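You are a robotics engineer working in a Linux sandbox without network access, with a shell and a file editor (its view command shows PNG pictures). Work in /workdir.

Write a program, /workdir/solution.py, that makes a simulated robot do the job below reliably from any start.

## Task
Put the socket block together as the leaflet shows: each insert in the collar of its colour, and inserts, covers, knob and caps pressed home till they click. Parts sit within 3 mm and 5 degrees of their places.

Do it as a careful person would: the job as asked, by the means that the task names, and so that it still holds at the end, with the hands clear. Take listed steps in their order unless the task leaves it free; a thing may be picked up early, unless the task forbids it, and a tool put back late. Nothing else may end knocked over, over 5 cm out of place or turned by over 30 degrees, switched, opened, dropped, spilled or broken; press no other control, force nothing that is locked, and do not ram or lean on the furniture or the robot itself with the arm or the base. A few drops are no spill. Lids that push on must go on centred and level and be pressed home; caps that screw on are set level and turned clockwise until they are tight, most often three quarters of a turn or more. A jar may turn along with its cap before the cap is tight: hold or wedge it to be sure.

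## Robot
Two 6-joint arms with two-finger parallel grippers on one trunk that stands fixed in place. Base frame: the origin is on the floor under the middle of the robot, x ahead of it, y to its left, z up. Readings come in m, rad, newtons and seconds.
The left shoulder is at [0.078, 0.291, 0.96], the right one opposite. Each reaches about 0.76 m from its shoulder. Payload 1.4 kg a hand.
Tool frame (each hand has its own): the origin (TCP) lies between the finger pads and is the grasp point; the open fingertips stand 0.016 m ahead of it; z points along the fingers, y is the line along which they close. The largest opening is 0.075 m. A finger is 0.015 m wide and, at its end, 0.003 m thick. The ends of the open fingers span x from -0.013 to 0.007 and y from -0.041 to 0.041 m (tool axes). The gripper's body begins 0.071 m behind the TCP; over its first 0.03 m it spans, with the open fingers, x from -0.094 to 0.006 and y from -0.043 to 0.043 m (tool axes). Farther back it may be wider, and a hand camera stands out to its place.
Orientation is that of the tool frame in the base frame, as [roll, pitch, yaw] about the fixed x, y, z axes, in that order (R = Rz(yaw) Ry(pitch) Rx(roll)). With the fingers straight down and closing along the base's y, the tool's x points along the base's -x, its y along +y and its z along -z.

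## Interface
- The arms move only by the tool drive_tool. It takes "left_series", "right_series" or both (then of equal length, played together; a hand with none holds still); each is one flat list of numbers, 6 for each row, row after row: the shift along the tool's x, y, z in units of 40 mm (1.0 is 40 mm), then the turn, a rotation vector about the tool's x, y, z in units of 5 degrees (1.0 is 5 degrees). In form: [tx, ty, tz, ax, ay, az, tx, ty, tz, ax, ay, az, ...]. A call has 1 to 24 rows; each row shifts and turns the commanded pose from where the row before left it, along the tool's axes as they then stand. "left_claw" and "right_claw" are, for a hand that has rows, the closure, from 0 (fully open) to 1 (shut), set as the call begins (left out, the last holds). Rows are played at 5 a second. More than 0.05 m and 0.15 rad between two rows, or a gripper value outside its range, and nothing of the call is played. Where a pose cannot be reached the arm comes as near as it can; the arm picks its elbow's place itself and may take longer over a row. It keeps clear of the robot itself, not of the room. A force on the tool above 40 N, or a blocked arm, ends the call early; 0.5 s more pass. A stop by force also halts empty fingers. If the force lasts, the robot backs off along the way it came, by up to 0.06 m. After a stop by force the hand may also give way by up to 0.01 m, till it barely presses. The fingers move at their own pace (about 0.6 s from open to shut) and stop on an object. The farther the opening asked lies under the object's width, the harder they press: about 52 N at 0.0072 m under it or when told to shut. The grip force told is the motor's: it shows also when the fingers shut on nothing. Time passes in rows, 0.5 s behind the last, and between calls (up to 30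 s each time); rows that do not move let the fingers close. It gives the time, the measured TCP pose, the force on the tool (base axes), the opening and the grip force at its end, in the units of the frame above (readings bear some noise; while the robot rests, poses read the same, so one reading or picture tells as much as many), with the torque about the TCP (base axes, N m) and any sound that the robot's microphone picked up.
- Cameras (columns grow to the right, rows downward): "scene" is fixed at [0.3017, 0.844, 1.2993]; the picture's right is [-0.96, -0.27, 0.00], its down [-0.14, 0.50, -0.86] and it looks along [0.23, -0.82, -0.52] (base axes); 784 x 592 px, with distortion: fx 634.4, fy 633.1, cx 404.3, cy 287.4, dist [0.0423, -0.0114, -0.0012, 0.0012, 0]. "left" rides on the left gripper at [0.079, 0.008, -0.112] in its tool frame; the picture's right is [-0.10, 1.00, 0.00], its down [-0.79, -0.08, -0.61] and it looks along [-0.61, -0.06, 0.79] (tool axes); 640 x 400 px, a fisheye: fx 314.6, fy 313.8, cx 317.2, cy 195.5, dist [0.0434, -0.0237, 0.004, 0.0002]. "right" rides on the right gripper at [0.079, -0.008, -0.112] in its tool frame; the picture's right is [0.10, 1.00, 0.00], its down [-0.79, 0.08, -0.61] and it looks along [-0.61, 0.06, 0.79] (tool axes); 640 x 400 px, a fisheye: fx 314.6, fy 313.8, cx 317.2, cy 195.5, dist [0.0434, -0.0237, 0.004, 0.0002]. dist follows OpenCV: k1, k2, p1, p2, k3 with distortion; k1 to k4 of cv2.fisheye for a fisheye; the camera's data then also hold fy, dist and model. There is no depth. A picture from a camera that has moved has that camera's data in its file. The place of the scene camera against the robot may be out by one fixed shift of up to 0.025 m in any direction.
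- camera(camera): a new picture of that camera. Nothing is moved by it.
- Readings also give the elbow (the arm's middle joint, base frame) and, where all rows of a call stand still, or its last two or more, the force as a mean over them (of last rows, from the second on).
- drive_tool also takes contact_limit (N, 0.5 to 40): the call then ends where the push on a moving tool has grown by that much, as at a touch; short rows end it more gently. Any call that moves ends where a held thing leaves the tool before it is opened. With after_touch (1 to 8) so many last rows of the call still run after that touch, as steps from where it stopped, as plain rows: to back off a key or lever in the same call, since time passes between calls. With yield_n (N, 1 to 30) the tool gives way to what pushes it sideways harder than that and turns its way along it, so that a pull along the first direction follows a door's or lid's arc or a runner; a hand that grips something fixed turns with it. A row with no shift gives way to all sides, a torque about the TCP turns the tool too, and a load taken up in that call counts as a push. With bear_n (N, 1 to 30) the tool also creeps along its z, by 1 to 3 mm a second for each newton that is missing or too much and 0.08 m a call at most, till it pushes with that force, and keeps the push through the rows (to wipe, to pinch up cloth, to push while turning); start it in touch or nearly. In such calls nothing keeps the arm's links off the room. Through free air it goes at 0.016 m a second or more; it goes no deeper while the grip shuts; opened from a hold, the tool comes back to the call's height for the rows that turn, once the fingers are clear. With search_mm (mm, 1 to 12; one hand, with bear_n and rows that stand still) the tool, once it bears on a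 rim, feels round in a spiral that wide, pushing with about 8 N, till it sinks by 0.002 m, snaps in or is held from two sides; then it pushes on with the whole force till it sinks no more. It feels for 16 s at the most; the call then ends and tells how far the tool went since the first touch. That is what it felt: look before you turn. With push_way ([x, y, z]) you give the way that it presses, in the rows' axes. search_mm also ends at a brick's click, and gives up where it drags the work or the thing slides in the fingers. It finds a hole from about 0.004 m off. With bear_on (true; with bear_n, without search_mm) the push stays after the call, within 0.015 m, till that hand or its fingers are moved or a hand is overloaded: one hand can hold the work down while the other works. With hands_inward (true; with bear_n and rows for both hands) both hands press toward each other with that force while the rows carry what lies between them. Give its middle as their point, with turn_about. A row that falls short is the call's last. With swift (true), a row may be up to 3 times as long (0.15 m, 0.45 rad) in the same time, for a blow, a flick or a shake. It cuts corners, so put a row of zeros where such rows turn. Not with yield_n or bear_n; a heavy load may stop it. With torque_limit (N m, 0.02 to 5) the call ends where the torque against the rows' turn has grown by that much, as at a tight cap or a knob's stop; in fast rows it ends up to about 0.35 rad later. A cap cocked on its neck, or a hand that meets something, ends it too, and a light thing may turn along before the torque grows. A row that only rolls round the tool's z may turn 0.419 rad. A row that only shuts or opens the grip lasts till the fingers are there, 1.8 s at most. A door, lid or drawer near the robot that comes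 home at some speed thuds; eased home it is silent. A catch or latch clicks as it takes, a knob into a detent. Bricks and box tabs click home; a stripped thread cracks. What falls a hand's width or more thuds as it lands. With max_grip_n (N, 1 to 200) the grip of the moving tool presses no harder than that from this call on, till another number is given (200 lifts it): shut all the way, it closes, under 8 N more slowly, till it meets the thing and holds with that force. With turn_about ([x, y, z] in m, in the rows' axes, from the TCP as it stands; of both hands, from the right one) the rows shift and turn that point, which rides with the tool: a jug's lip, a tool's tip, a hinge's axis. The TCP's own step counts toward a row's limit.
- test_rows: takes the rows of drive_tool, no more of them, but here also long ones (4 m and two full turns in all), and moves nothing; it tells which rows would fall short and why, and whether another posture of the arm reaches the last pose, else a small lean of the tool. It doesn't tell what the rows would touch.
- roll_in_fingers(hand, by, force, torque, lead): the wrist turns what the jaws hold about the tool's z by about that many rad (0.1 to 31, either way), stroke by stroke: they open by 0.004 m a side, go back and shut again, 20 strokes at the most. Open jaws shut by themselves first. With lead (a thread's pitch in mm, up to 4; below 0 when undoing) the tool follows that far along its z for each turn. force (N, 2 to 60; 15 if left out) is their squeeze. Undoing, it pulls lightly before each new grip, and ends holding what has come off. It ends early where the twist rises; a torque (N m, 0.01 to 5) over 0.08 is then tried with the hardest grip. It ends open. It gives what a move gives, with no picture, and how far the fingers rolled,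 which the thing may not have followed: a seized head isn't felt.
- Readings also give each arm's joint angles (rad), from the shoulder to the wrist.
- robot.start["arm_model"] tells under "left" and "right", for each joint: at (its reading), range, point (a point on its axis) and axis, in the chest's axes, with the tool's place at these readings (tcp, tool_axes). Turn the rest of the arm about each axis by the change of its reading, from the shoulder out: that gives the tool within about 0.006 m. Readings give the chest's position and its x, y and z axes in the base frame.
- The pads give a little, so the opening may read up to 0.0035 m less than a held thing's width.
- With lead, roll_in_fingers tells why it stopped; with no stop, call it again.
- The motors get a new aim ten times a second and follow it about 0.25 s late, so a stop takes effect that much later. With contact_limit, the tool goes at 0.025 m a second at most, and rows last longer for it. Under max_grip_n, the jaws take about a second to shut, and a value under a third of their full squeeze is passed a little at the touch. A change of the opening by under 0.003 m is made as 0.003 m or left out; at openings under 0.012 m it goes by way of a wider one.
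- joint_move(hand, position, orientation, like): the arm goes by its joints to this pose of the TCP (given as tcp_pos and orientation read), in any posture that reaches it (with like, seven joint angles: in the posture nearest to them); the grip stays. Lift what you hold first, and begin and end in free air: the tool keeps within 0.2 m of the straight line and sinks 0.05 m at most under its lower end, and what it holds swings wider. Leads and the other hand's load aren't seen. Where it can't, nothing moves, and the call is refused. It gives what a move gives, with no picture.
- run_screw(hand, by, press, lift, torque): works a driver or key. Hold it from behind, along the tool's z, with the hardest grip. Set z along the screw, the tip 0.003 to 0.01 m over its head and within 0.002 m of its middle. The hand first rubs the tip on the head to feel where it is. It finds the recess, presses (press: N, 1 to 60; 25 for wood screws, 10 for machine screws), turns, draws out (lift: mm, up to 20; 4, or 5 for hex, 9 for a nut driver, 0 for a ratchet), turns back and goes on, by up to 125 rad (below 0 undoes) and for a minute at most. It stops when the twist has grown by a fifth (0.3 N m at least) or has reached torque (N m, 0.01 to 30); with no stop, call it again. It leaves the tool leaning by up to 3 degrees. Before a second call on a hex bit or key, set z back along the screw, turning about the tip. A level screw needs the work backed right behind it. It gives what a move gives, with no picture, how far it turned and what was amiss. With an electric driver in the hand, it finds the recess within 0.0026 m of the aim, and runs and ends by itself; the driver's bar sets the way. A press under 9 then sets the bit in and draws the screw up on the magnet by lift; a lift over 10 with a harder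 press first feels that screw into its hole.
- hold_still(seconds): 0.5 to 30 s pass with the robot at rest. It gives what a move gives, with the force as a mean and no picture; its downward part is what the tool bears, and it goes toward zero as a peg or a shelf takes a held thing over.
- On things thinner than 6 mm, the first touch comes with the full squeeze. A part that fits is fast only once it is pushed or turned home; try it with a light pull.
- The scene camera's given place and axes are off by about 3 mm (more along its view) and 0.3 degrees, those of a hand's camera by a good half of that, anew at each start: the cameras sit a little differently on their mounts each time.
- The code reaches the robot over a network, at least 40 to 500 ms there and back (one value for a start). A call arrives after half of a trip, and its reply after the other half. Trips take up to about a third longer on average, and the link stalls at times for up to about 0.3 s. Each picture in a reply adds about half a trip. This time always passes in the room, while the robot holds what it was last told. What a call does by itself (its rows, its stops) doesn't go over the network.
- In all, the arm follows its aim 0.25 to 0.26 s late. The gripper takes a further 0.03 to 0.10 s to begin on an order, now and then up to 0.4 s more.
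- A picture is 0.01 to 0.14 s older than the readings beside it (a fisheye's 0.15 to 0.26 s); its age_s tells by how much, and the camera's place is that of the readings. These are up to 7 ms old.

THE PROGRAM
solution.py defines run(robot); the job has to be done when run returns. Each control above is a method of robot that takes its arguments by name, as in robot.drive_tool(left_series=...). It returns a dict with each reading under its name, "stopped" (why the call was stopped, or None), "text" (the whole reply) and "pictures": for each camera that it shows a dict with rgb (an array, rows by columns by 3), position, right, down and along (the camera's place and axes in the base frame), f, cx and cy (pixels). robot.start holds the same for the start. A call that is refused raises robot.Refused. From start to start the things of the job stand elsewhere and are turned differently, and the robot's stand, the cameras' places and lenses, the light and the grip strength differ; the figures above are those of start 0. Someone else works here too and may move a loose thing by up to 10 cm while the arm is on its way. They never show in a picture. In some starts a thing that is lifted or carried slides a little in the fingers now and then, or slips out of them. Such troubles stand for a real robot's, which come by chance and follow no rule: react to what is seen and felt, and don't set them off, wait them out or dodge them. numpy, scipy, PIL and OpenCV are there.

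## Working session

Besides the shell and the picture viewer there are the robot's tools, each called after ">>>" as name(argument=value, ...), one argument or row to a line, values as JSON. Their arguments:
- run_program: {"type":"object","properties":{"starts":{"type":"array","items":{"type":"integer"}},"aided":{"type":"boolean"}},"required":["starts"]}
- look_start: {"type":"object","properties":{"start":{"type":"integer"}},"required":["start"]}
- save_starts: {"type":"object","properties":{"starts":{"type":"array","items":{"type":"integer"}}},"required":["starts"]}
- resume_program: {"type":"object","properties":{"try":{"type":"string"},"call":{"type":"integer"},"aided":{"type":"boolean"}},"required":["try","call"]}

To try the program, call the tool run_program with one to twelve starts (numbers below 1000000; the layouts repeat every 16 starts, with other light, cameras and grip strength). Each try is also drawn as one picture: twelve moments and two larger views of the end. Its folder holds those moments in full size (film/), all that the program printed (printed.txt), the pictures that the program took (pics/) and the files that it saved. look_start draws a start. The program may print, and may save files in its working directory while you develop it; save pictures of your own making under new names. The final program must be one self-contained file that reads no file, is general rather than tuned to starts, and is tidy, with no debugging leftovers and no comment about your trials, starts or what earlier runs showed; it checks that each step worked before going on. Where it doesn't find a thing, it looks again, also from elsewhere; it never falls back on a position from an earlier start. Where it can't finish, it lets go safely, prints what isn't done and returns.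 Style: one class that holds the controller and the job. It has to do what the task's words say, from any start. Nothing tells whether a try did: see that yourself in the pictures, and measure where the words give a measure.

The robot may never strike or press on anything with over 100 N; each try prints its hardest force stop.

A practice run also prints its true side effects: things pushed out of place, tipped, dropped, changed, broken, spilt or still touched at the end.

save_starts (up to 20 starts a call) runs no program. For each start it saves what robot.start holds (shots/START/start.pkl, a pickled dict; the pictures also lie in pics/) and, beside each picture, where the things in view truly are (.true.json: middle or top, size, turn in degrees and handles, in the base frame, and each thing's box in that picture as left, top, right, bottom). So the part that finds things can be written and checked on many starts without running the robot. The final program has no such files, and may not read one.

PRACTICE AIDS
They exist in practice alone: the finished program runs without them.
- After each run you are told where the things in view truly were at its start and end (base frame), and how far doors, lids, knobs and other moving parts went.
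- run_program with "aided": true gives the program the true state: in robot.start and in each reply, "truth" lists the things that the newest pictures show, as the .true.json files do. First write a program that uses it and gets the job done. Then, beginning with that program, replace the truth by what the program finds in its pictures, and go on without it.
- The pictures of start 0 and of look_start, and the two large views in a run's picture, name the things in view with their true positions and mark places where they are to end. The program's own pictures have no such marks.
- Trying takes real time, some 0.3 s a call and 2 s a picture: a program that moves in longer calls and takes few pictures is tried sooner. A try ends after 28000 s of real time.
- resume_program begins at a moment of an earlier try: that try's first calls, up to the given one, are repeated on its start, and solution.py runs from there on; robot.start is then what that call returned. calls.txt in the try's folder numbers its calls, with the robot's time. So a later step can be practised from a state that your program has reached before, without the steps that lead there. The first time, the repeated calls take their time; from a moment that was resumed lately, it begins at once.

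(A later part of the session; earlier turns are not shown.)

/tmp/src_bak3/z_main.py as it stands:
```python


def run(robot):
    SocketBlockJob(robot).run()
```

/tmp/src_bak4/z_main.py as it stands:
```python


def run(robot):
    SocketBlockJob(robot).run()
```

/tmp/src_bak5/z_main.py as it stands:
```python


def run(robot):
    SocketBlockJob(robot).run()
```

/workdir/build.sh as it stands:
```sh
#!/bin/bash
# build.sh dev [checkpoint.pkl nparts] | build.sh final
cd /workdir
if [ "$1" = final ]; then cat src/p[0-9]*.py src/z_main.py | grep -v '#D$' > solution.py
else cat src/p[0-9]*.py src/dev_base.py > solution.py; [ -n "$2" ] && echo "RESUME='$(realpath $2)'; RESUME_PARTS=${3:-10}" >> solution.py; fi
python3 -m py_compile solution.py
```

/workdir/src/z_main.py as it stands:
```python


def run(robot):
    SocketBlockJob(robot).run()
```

>>> run_program(
  starts=[72,73,74,75,76,77,78,79,80,81,82,83],
)

```text
start 72: the program ran to its end; ended at 728 s after 394 calls; force stops 0; side effects: none; picture: runs/041_start72/film.png
truly, at the start (base frame, m): wall box middle [0.572, -0.034, 0.777], turned -86.0 degrees; cover frame middle [0.496, 0.184, 0.765], turned 4.0 degrees; switch insert middle [0.462, 0.096, 0.773], turned -63.0 degrees; socket insert middle [0.582, -0.286, 0.768], turned 94.0 degrees; timer insert middle [0.426, -0.165, 0.773], turned -54.0 degrees; switch cover middle [0.445, -0.035, 0.76], turned 16.0 degrees; socket cover middle [0.394, 0.06, 0.762], turned -86.0 degrees; timer cover middle [0.421, -0.315, 0.758], turned -159.0 degrees; timer knob middle [0.368, -0.041, 0.76], turned 139.0 degrees; blanking cap middle [0.632, -0.229, 0.763], turned 89.0 degrees; blanking cap middle [0.522, -0.324, 0.751],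 turned 39.0 degrees; brown parts board middle [0.497, -0.024, 0.751], turned -86.0 degrees; tart middle [0.616, 0.466, 0.754], turned 90.0 degrees; tart middle [0.616, 0.383, 0.754], turned 147.0 degrees; pizza box left front ear middle [0.581, 0.614, 0.741], turned to -0.0 degrees (shut 90.0, open 0.0)
truly, at the end (base frame, m): wall box middle [0.571, -0.034, 0.777], turned -86.0 degrees; cover frame middle [0.57, -0.034, 0.802], turned 94.0 degrees; switch cover middle [0.566, 0.037, 0.814], turned 94.0 degrees; socket cover middle [0.571, -0.034, 0.817], turned -86.0 degrees; timer cover middle [0.575, -0.105, 0.818], turned -86.0 degrees; timer knob middle [0.575, -0.105, 0.829], turned 114.0 degrees; blanking cap middle [0.562, 0.094, 0.801], turned 89.0 degrees; blanking cap middle [0.579, -0.163, 0.8], turned 63.0 degrees; tart middle [0.616, 0.466, 0.754], turned 90.0 degrees; tart middle [0.616, 0.383, 0.754], turned 147.0 degrees
truly, parts that move: pizza box left front ear turns from 90 (shut) to 0 (open) degrees: -0 at the start, -0 to -0 on the way, -0 at the end

start 73: the program ran to its end; ended at 736 s after 413 calls; force stops 0; side effects: none; picture: runs/041_start73/film.png
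truly, at the start (base frame, m): wall box middle [0.587, 0.112, 0.777], turned -91.0 degrees; cover frame middle [0.53, 0.336, 0.765], turned -1.0 degrees; switch insert middle [0.374, 0.025, 0.773], turned 114.0 degrees; socket insert middle [0.457, 0.09, 0.773], turned 121.0 degrees; timer insert middle [0.395, -0.227, 0.761], turned 12.0 degrees; switch cover middle [0.385, 0.119, 0.76], turned -97.0 degrees; socket cover middle [0.426, 0.245, 0.762], turned -118.0 degrees; timer cover middle [0.545, -0.232, 0.752], turned 156.0 degrees; timer knob middle [0.374, -0.068, 0.76], turned 17.0 degrees; blanking cap middle [0.616, -0.141, 0.751], turned -40.0 degrees; blanking cap middle [0.453, -0.237, 0.751], turned -78.0 degrees; brown parts board middle [0.513, 0.129, 0.751], turned -91.0 degrees
truly, at the end (base frame, m): wall box middle [0.586, 0.112, 0.777], turned -91.0 degrees; cover frame middle [0.586, 0.112, 0.802], turned -91.0 degrees; switch cover middle [0.588, 0.183, 0.814], turned -91.0 degrees; socket cover middle [0.586, 0.112, 0.817], turned -92.0 degrees; timer cover middle [0.584, 0.041, 0.818], turned -91.0 degrees; timer knob middle [0.584, 0.041, 0.829], turned 13.0 degrees; blanking cap middle [0.589, 0.241, 0.8], turned -49.0 degrees; blanking cap middle [0.583, -0.017, 0.801], turned -50.0 degrees; tart middle [0.616, 0.483, 0.754], turned 147.0 degrees; tart middle [0.616, 0.566, 0.754], turned 90.0 degrees

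start 74: the program ran to its end; ended at 749 s after 411 calls; force stops 0; side effects: none; picture: runs/041_start74/film.png
truly, at the start (base frame, m): wall box middle [0.571, 0.039, 0.777], turned -83.0 degrees; cover frame middle [0.482, 0.252, 0.765], turned 7.0 degrees; switch insert middle [0.391, -0.096, 0.773], turned 177.0 degrees; socket insert middle [0.496, -0.084, 0.773], turned 4.0 degrees; timer insert middle [0.481, 0.043, 0.773], turned -83.0 degrees; switch cover middle [0.399, 0.032, 0.76], turned -83.0 degrees; socket cover middle [0.387, 0.122, 0.762], turned -83.0 degrees; timer cover middle [0.391, -0.171, 0.764], turned -41.0 degrees; timer knob middle [0.492, -0.308, 0.748], turned 18.0 degrees; blanking cap middle [0.644, -0.173, 0.763], turned 28.0 degrees; blanking cap middle [0.391, -0.026, 0.763], turned 82.0 degrees; brown parts board middle [0.496, 0.045, 0.751], turned -83.0 degrees
truly, at the end (base frame, m): wall box middle [0.571, 0.039, 0.777], turned -83.0 degrees; cover frame middle [0.571, 0.039, 0.802], turned 97.0 degrees; switch cover middle [0.562, 0.11, 0.814], turned -83.0 degrees; socket cover middle [0.571, 0.039, 0.817], turned -83.0 degrees; timer cover middle [0.579, -0.032, 0.818], turned -83.0 degrees; timer knob middle [0.579, -0.032, 0.829], turned 77.0 degrees; blanking cap middle [0.587, -0.089, 0.801], turned 78.0 degrees; blanking cap middle [0.555, 0.167, 0.8], turned 79.0 degrees; tart middle [0.616, 0.433, 0.754], turned 147.0 degrees; tart middle [0.616, 0.516, 0.754], turned 90.0 degrees; pizza box left front ear middle [0.581, 0.664, 0.741], turned to -0.0 degrees (shut 90.0, open 0.0)
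truly, parts that move: pizza box left front ear turns from 90 (shut) to 0 (open) degrees: -0 at the start, -0 to -0 on the way, -0 at the end

start 75: the program ran to its end; ended at 861 s after 477 calls; force stops 0; side effects: none; picture: runs/041_start75/film.png
truly, at the start (base frame, m): wall box middle [0.608, -0.078, 0.775], turned -87.0 degrees; cover frame middle [0.481, 0.23, 0.765], turned 0.0 degrees; switch insert middle [0.454, 0.107, 0.773], turned -90.0 degrees; socket insert middle [0.535, 0.13, 0.773], turned -37.0 degrees; timer insert middle [0.477, -0.129, 0.773], turned 30.0 degrees; switch cover middle [0.317, 0.03, 0.757], turned 99.0 degrees; socket cover middle [0.369, 0.138, 0.762], turned 170.0 degrees; timer cover middle [0.438, 0.013, 0.764], turned 89.0 degrees; timer knob middle [0.379, -0.283, 0.748], turned 26.0 degrees; blanking cap middle [0.478, -0.286, 0.751], turned 2.0 degrees; blanking cap middle [0.54, -0.286, 0.751], turned -96.0 degrees; tart middle [0.566, 0.433, 0.754], turned 147.0 degrees; tart middle [0.566, 0.516, 0.754], turned 90.0 degrees; brown parts board middle [0.47, 0.022, 0.751], turned -90.0 degrees; pizza box left front ear middle [0.531, 0.664, 0.741], turned to -0.0 degrees (shut 90.0, open 0.0); tart middle [0.65, 0.433, 0.754], turned -99.0 degrees
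truly, at the end (base frame, m): wall box middle [0.611, -0.078, 0.774], turned -88.0 degrees; cover frame middle [0.616, -0.079, 0.799], turned 92.0 degrees; switch insert middle [0.611, -0.007, 0.79], turned -88.0 degrees; socket insert middle [0.614, -0.078, 0.789], turned -88.0 degrees; timer insert middle [0.617, -0.149, 0.789], turned 93.0 degrees; switch cover middle [0.615, -0.007, 0.811], turned 92.0 degrees; socket cover middle [0.618, -0.078, 0.813], turned 92.0 degrees; timer cover middle [0.621, -0.149, 0.814], turned -88.0 degrees; timer knob middle [0.623, -0.149, 0.825], turned 5.0 degrees; blanking cap middle [0.61, 0.051, 0.798], turned -153.0 degrees; blanking cap middle [0.621, -0.207, 0.797], turned -68.0 degrees; tart middle [0.566, 0.433, 0.754], turned 147.0 degrees; tart middle [0.566, 0.516, 0.754], turned 90.0 degrees; pizza box left front ear middle [0.531, 0.664, 0.741], turned to -0.0 degrees (shut 90.0, open 0.0); tart middle [0.65, 0.433, 0.754], turned -99.0 degrees; tart middle [0.65, 0.516, 0.754], turned -156.0 degrees
truly, parts that move: pizza box left front ear turns from 90 (shut) to 0 (open) degrees: -0 at the start, -0 to -0 on the way, -0 at the end

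start 76: the program ran to its end; ended at 772 s after 418 calls; force stops 0; side effects: none; picture: runs/041_start76/film.png
truly, at the start (base frame, m): wall box middle [0.477, -0.039, 0.777], turned -90.0 degrees; cover frame middle [0.415, 0.184, 0.765], turned 0.0 degrees; switch insert middle [0.389, 0.049, 0.773], turned -90.0 degrees; socket insert middle [0.378, -0.329, 0.761], turned -56.0 degrees; timer insert middle [0.369, -0.026, 0.773], turned -20.0 degrees; switch cover middle [0.281, -0.022, 0.76], turned 26.0 degrees; socket cover middle [0.25, 0.065, 0.759], turned 104.0 degrees; timer cover middle [0.512, -0.287, 0.761], turned -71.0 degrees; timer knob middle [0.284, -0.262, 0.76], turned -142.0 degrees; blanking cap middle [0.335, -0.211, 0.763], turned -72.0 degrees; blanking cap middle [0.272, -0.215, 0.763], turned -105.0 degrees; brown parts board middle [0.403, -0.024, 0.751], turned -90.0 degrees
truly, at the end (base frame, m): wall box middle [0.477, -0.039, 0.777], turned -90.0 degrees; cover frame middle [0.477, -0.039, 0.802], turned 90.0 degrees; switch cover middle [0.477, 0.032, 0.814], turned 90.0 degrees; socket cover middle [0.477, -0.039, 0.817], turned 90.0 degrees; timer cover middle [0.477, -0.11, 0.818], turned 90.0 degrees; timer knob middle [0.477, -0.11, 0.829], turned 69.0 degrees; blanking cap middle [0.477, -0.168, 0.801], turned 106.0 degrees; blanking cap middle [0.477, 0.09, 0.8], turned -107.0 degrees; tart middle [0.6, 0.383, 0.754], turned -99.0 degrees; baking tray middle [0.6, 0.424, 0.744], turned 90.0 degrees
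truly, parts that move: pizza box left front ear turns from 90 (shut) to 0 (open) degrees: -0 at the start, -0 to -0 on the way, -0 at the end; pizza box inner wall turns from 90 (shut) to 0 (open) degrees: 0 at the start, 0 to 0 on the way, 0 at the end; pizza box front wall turns from 90 (shut) to 0 (open) degrees: -0 at the start, -0 to -0 on the way, -0 at the end

start 77: the program ran to its end; ended at 1066 s after 507 calls; force stops 0; side effects: none; picture: runs/041_start77/film.png
truly, at the start (base frame, m): wall box middle [0.527, -0.027, 0.777], turned -91.0 degrees; cover frame middle [0.468, 0.197, 0.765], turned -1.0 degrees; switch insert middle [0.439, 0.075, 0.773], turned -91.0 degrees; socket insert middle [0.428, -0.043, 0.773], turned -114.0 degrees; timer insert middle [0.296, -0.106, 0.769], turned 2.0 degrees; switch cover middle [0.324, -0.017, 0.76], turned -95.0 degrees; socket cover middle [0.356, 0.081, 0.762], turned -91.0 degrees; timer cover middle [0.547, -0.249, 0.764], turned -67.0 degrees; timer knob middle [0.321, -0.204, 0.76], turned -171.0 degrees; blanking cap middle [0.332, -0.3, 0.752], turned 96.0 degrees; blanking cap middle [0.417, -0.343, 0.751], turned 38.0 degrees; brown parts board middle [0.453, -0.01, 0.751], turned -91.0 degrees
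truly, at the end (base frame, m): wall box middle [0.526, -0.027, 0.777], turned -91.0 degrees; cover frame middle [0.526, -0.026, 0.802], turned 89.0 degrees; switch cover middle [0.528, 0.045, 0.814], turned -91.0 degrees; socket cover middle [0.527, -0.027, 0.817], turned -91.0 degrees; timer cover middle [0.525, -0.098, 0.818], turned -91.0 degrees; timer knob middle [0.525, -0.098, 0.829], turned 150.0 degrees; blanking cap middle [0.528, 0.102, 0.8], turned -149.0 degrees; blanking cap middle [0.525, -0.156, 0.8], turned 110.0 degrees; tart middle [0.516, 0.466, 0.754], turned 90.0 degrees; tart middle [0.516, 0.383, 0.754], turned 147.0 degrees; pizza box left front ear middle [0.481, 0.614, 0.741], turned to -0.0 degrees (shut 90.0, open 0.0); tart middle [0.6, 0.465, 0.754], turned -156.0 degrees; tart middle [0.6, 0.382, 0.754], turned -99.0 degrees; baking tray middle [0.6, 0.424, 0.744], turned 90.0 degrees; pizza box inner wall middle [0.6, 0.565, 0.741], turned to 0.0 degrees (shut 90.0, open 0.0); pizza box left side middle [0.481, 0.74, 0.741], turned to 0.0 degrees (shut 90.0, open 0.0)
truly, parts that move: pizza box left front ear turns from 90 (shut) to 0 (open) degrees: -0 at the start, -0 to -0 on the way, -0 at the end; pizza box inner wall turns from 90 (shut) to 0 (open) degrees: 0 at the start, 0 to 0 on the way, 0 at the end; pizza box left side turns from 90 (shut) to 0 (open) degrees: 0 at the start, 0 to 0 on the way, 0 at the end

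start 78: the program ran to its end; ended at 721 s after 423 calls; force stops 0; side effects: none; picture: runs/041_start78/film.png
truly, at the start (base frame, m): wall box middle [0.565, 0.129, 0.777], turned -97.0 degrees; cover frame middle [0.532, 0.358, 0.765], turned -7.0 degrees; switch insert middle [0.49, 0.239, 0.773], turned -97.0 degrees; socket insert middle [0.598, -0.08, 0.773], turned 40.0 degrees; timer insert middle [0.369, 0.07, 0.773], turned -151.0 degrees; switch cover middle [0.357, 0.173, 0.76], turned -177.0 degrees; socket cover middle [0.378, 0.271, 0.762], turned -89.0 degrees; timer cover middle [0.446, -0.002, 0.764], turned -30.0 degrees; timer knob middle [0.393, -0.072, 0.76], turned 45.0 degrees; blanking cap middle [0.46, -0.111, 0.751], turned -67.0 degrees; blanking cap middle [0.45, 0.127, 0.763], turned 152.0 degrees; brown parts board middle [0.494, 0.153, 0.751], turned -97.0 degrees; tart middle [0.566, 0.483, 0.754], turned 147.0 degrees
truly, at the end (base frame, m): wall box middle [0.565, 0.129, 0.777], turned -97.0 degrees; cover frame middle [0.565, 0.128, 0.802], turned -97.0 degrees; switch cover middle [0.574, 0.199, 0.814], turned -97.0 degrees; socket cover middle [0.565, 0.129, 0.817], turned -97.0 degrees; timer cover middle [0.556, 0.058, 0.818], turned -97.0 degrees; timer knob middle [0.556, 0.058, 0.829], turned 62.0 degrees; blanking cap middle [0.549, 0.001, 0.8], turned -104.0 degrees; blanking cap middle [0.581, 0.257, 0.8], turned 81.0 degrees; tart middle [0.566, 0.483, 0.754], turned 147.0 degrees; tart middle [0.566, 0.566, 0.754], turned 90.0 degrees; brown parts board middle [0.494, 0.153, 0.751], turned -97.0 degrees; tart middle [0.65, 0.483, 0.754], turned -99.0 degrees; baking tray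 middle [0.65, 0.524, 0.744], turned 90.0 degrees; tart middle [0.65, 0.566, 0.754], turned -156.0 degrees
truly, parts that move: pizza box left front ear turns from 90 (shut) to 0 (open) degrees: -0 at the start, -0 to -0 on the way, -0 at the end

start 79: the program ran to its end; ended at 1027 s after 471 calls; force stops 0; side effects: none; picture: runs/041_start79/film.png
truly, at the start (base frame, m): wall box middle [0.584, 0.095, 0.777], turned -90.0 degrees; cover frame middle [0.522, 0.318, 0.765], turned 0.0 degrees; switch insert middle [0.483, -0.058, 0.773], turned 14.0 degrees; socket insert middle [0.447, -0.173, 0.761], turned -37.0 degrees; timer insert middle [0.495, 0.11, 0.773], turned -90.0 degrees; switch cover middle [0.361, 0.165, 0.758], turned 165.0 degrees; socket cover middle [0.507, 0.412, 0.75], turned -17.0 degrees; timer cover middle [0.446, 0.021, 0.764], turned -20.0 degrees; timer knob middle [0.319, -0.138, 0.748], turned -68.0 degrees; blanking cap middle [0.425, -0.043, 0.763], turned 0.0 degrees; blanking cap middle [0.686, -0.135, 0.751], turned 17.0 degrees; brown parts board middle [0.51, 0.11, 0.751], turned -90.0 degrees
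truly, at the end (base frame, m): wall box middle [0.583, 0.095, 0.777], turned -90.0 degrees; cover frame middle [0.583, 0.095, 0.802], turned -90.0 degrees; switch cover middle [0.583, 0.167, 0.814], turned -90.0 degrees; socket cover middle [0.583, 0.095, 0.817], turned -90.0 degrees; timer cover middle [0.583, 0.024, 0.818], turned -90.0 degrees; timer knob middle [0.583, 0.024, 0.829], turned 153.0 degrees; blanking cap middle [0.583, 0.224, 0.801], turned -8.0 degrees; blanking cap middle [0.583, -0.034, 0.8], turned 70.0 degrees; tart middle [0.616, 0.533, 0.754], turned 147.0 degrees; tart middle [0.616, 0.616, 0.754], turned 90.0 degrees

start 80: the program ran to its end; ended at 989 s after 436 calls; force stops 0; side effects: none; picture: runs/041_start80/film.png
truly, at the start (base frame, m): wall box middle [0.596, 0.132, 0.777], turned -98.0 degrees; cover frame middle [0.564, 0.362, 0.765], turned -8.0 degrees; switch insert middle [0.521, 0.243, 0.773], turned -98.0 degrees; socket insert middle [0.38, 0.081, 0.773], turned 39.0 degrees; timer insert middle [0.383, -0.1, 0.768], turned -52.0 degrees; switch cover middle [0.452, 0.175, 0.76], turned 153.0 degrees; socket cover middle [0.4, 0.275, 0.762], turned -139.0 degrees; timer cover middle [0.499, -0.197, 0.752], turned -166.0 degrees; timer knob middle [0.601, -0.093, 0.76], turned -136.0 degrees; blanking cap middle [0.622, -0.183, 0.751], turned -112.0 degrees; blanking cap middle [0.413, -0.042, 0.763], turned 59.0 degrees; brown parts board middle [0.525, 0.157, 0.751], turned -98.0 degrees
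truly, at the end (base frame, m): wall box middle [0.596, 0.132, 0.777], turned -98.0 degrees; cover frame middle [0.595, 0.132, 0.802], turned -98.0 degrees; switch cover middle [0.605, 0.203, 0.814], turned 82.0 degrees; socket cover middle [0.596, 0.132, 0.817], turned -98.0 degrees; timer cover middle [0.586, 0.062, 0.818], turned -98.0 degrees; timer knob middle [0.586, 0.062, 0.829], turned -173.0 degrees; blanking cap middle [0.613, 0.26, 0.8], turned -152.0 degrees; blanking cap middle [0.578, 0.005, 0.8], turned 72.0 degrees; tart middle [0.616, 0.533, 0.754], turned 147.0 degrees; tart middle [0.616, 0.616, 0.754], turned 90.0 degrees; brown parts board middle [0.524, 0.157, 0.751], turned -98.0 degrees

start 81: the program ran to its end; ended at 659 s after 376 calls; force stops 0; side effects: none; picture: runs/041_start81/film.png
truly, at the start (base frame, m): wall box middle [0.611, 0.056, 0.777], turned -89.0 degrees; cover frame middle [0.545, 0.278, 0.765], turned 1.0 degrees; switch insert middle [0.514, 0.133, 0.773], turned -68.0 degrees; socket insert middle [0.357, -0.03, 0.76], turned -106.0 degrees; timer insert middle [0.465, -0.035, 0.773], turned 115.0 degrees; switch cover middle [0.415, 0.076, 0.76], turned 48.0 degrees; socket cover middle [0.437, 0.158, 0.762], turned -89.0 degrees; timer cover middle [0.439, -0.21, 0.759], turned -135.0 degrees; timer knob middle [0.554, -0.232, 0.748], turned -115.0 degrees; blanking cap middle [0.525, -0.045, 0.763], turned -171.0 degrees; blanking cap middle [0.64, -0.154, 0.763], turned -61.0 degrees; brown parts board middle [0.536, 0.07, 0.751], turned -89.0 degrees; tart middle [0.616, 0.483, 0.754], turned 147.0 degrees
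truly, at the end (base frame, m): wall box middle [0.61, 0.056, 0.777], turned -89.0 degrees; cover frame middle [0.609, 0.056, 0.802], turned 91.0 degrees; switch cover middle [0.609, 0.127, 0.814], turned 91.0 degrees; socket cover middle [0.61, 0.056, 0.817], turned -89.0 degrees; timer cover middle [0.611, -0.015, 0.818], turned -90.0 degrees; timer knob middle [0.611, -0.015, 0.829], turned -109.0 degrees; blanking cap middle [0.608, 0.185, 0.8], turned 141.0 degrees; blanking cap middle [0.612, -0.073, 0.8], turned -40.0 degrees; tart middle [0.616, 0.483, 0.754], turned 147.0 degrees; tart middle [0.616, 0.566, 0.754], turned 90.0 degrees

start 82: the program ran to its end; ended at 712 s after 409 calls; force stops 0; side effects: none; picture: runs/041_start82/film.png
truly, at the start (base frame, m): wall box middle [0.58, -0.054, 0.777], turned -88.0 degrees; cover frame middle [0.488, 0.211, 0.765], turned -1.0 degrees; switch insert middle [0.428, 0.105, 0.773], turned 114.0 degrees; socket insert middle [0.382, -0.278, 0.761], turned 149.0 degrees; timer insert middle [0.427, 0.304, 0.761], turned -161.0 degrees; switch cover middle [0.376, 0.004, 0.76], turned -91.0 degrees; socket cover middle [0.332, 0.121, 0.762], turned 104.0 degrees; timer cover middle [0.337, -0.087, 0.764], turned -113.0 degrees; timer knob middle [0.434, 0.01, 0.76], turned -6.0 degrees; blanking cap middle [0.485, -0.23, 0.763], turned 59.0 degrees; blanking cap middle [0.29, -0.204, 0.751], turned -75.0 degrees; brown parts board middle [0.474, 0.003, 0.751], turned -91.0 degrees
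truly, at the end (base frame, m): wall box middle [0.579, -0.054, 0.777], turned -87.0 degrees; cover frame middle [0.579, -0.055, 0.802], turned 93.0 degrees; switch cover middle [0.576, 0.017, 0.814], turned -88.0 degrees; socket cover middle [0.579, -0.054, 0.817], turned 92.0 degrees; timer cover middle [0.583, -0.125, 0.818], turned -87.0 degrees; timer knob middle [0.583, -0.125, 0.829], turned -15.0 degrees; blanking cap middle [0.585, -0.183, 0.801], turned 116.0 degrees; blanking cap middle [0.574, 0.075, 0.801], turned 80.0 degrees; tart middle [0.566, 0.433, 0.754], turned 147.0 degrees; tart middle [0.566, 0.516, 0.754], turned 90.0 degrees; pizza box left front ear middle [0.531, 0.664, 0.741], turned to -0.0 degrees (shut 90.0, open 0.0); tart middle [0.65, 0.432, 0.754], turned -99.0 degrees; tart middle [0.65, 0.515, 0.754], turned -156.0 degrees; baking tray middle [0.65, 0.474, 0.744], turned 90.0 degrees
truly, parts that move: pizza box left front ear turns from 90 (shut) to 0 (open) degrees: -0 at the start, -0 to -0 on the way, -0 at the end

start 83: the program ran to its end; ended at 859 s after 433 calls; force stops 0; side effects: none; picture: runs/041_start83/film.png
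truly, at the start (base frame, m): wall box middle [0.642, -0.029, 0.777], turned -78.0 degrees; cover frame middle [0.492, 0.247, 0.765], turned 7.0 degrees; switch insert middle [0.48, 0.122, 0.773], turned -83.0 degrees; socket insert middle [0.345, -0.183, 0.76], turned 104.0 degrees; timer insert middle [0.386, -0.086, 0.773], turned 123.0 degrees; switch cover middle [0.395, 0.005, 0.76], turned 49.0 degrees; socket cover middle [0.361, 0.103, 0.762], turned 6.0 degrees; timer cover middle [0.536, -0.338, 0.752], turned 160.0 degrees; timer knob middle [0.438, -0.22, 0.76], turned -163.0 degrees; blanking cap middle [0.466, -0.111, 0.763], turned -8.0 degrees; blanking cap middle [0.487, -0.029, 0.763], turned -120.0 degrees; brown parts board middle [0.505, 0.039, 0.751], turned -83.0 degrees
truly, at the end (base frame, m): wall box middle [0.643, -0.029, 0.776], turned -79.0 degrees; cover frame middle [0.645, -0.028, 0.801], turned 101.0 degrees; switch cover middle [0.632, 0.041, 0.813], turned 102.0 degrees; socket cover middle [0.647, -0.029, 0.815], turned -78.0 degrees; timer cover middle [0.661, -0.098, 0.816], turned 102.0 degrees; timer knob middle [0.662, -0.098, 0.827], turned -114.0 degrees; blanking cap middle [0.619, 0.098, 0.799], turned -35.0 degrees; blanking cap middle [0.671, -0.155, 0.797], turned -79.0 degrees; tart middle [0.616, 0.466, 0.754], turned 90.0 degrees; tart middle [0.616, 0.383, 0.754], turned 147.0 degrees; pizza box left front ear middle [0.581, 0.614, 0.741], turned to -0.0 degrees (shut 90.0, open 0.0)
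truly, parts that move: pizza box left front ear turns from 90 (shut) to 0 (open) degrees: -0 at the start, -0 to -0 on the way, -0 at the end
```

```bash
cd /workdir && cp solution.py /tmp/final_041.py && cp -r src /tmp/src_041 && for d in runs/041*; do echo "$d: $(cat $d/printed.txt 2>/dev/null)"; done; head -5 runs/041_start77/calls.txt | cut -c1-200; ls runs/041_start77; cat > endpics.py <<'E'
import cv2,glob,sys,numpy as np
ims=[]
for d in sorted(glob.glob('runs/'+sys.argv[1]+'*')):
    im=cv2.imread(d+'/film.png'); print(im.shape) if not ims else 0
    f=cv2.imread(sorted(glob.glob(d+'/film/*.png'))[-1]); f=cv2.resize(f,(512,320),interpolation=cv2.INTER_AREA); cv2.putText(f,d[-8:],(50,20),0,.6,(0,255,0),2); ims.append(f)
while len(ims)%3: ims.append(ims[0]*0)
cv2.imwrite('v/s.png',np.vstack([np.hstack(ims[k:k+3]) for k in range(0,len(ims),3)]))
E
python3 endpics.py 041
```

```text
runs/041_start72: 
runs/041_start73: 
runs/041_start74: 
runs/041_start75: 
runs/041_start76: 
runs/041_start77: 
runs/041_start78: 
runs/041_start79: 
runs/041_start80: 
runs/041_start81: 
runs/041_start82: 
runs/041_start83: 
1 1.8 s joint_move
2 4.0 s drive_tool
3 5.0 s joint_move
4 6.6 s drive_tool
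5 6.9 s camera
calls.txt
film
film.png
pics
printed.txt
solution.py
(1000, 1280, 3)
```

View /workdir/v/s.png

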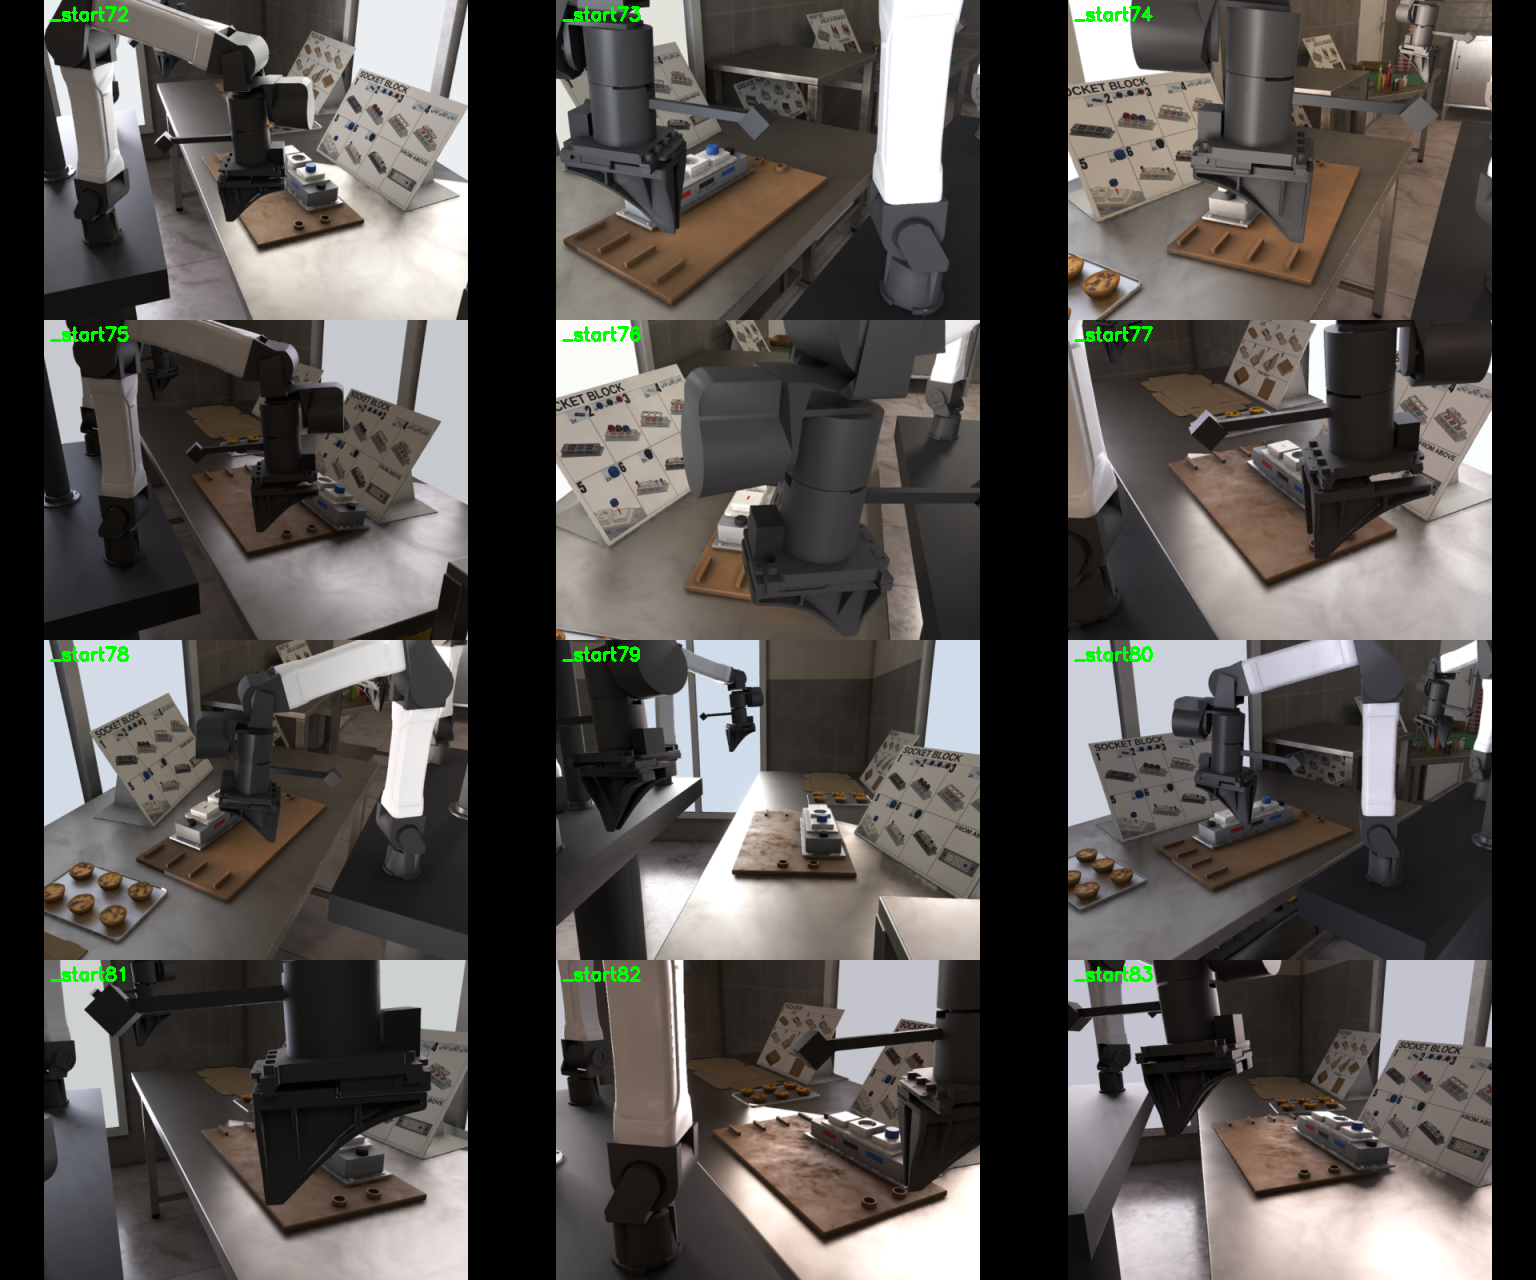

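View /workdir/runs/041_start75/film.png

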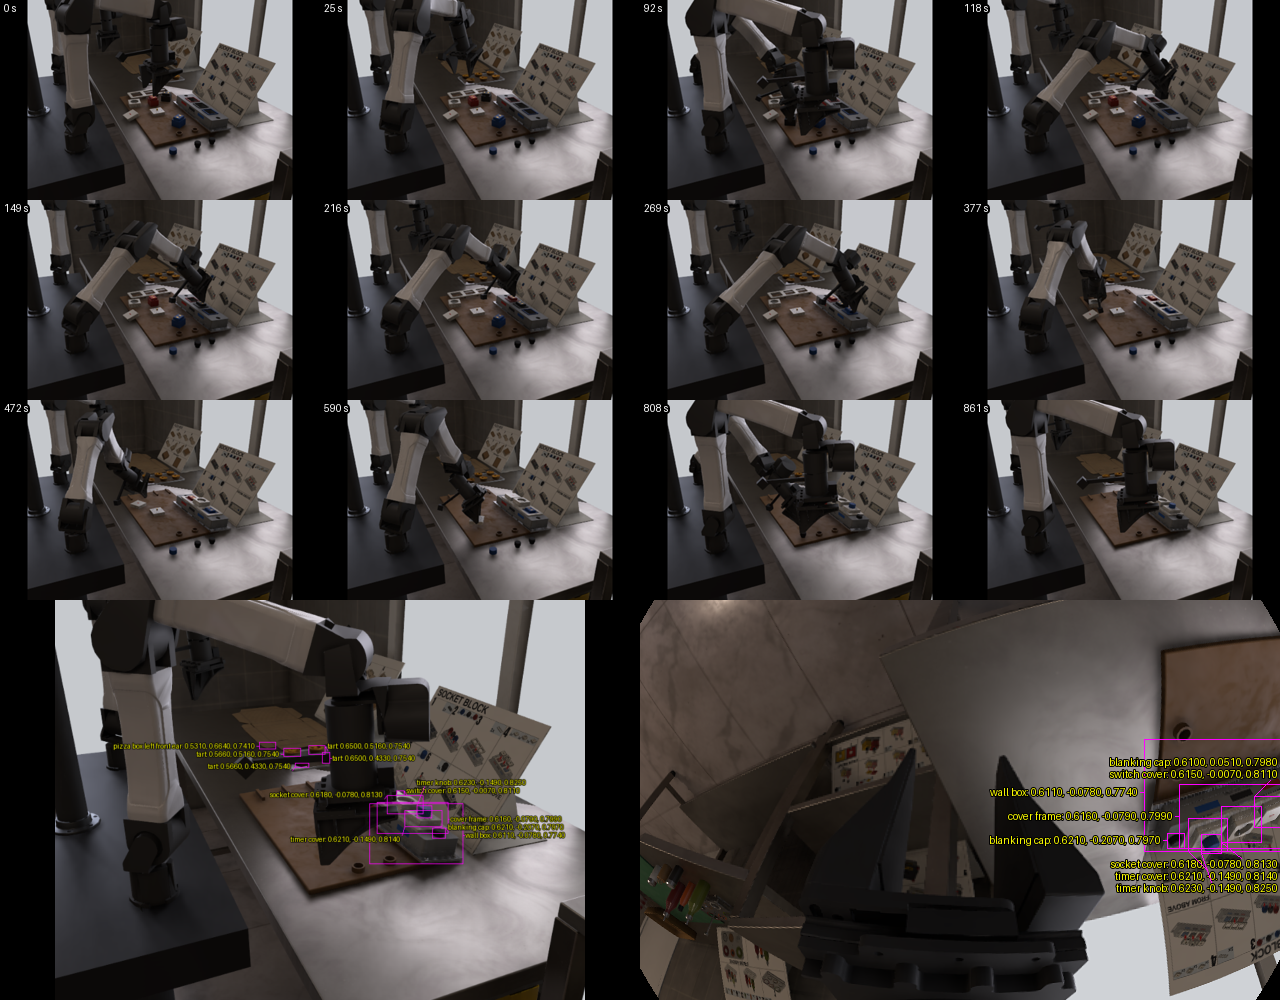

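```bash
cd /workdir && ./build.sh dev && echo "inject(0.4,0.0)" >> solution.py && tail -3 solution.py
```

```text
        old(J,arm,part,seat)
    SocketBlockJob.fit_in=fit_in
inject(0.4,0.0)
```

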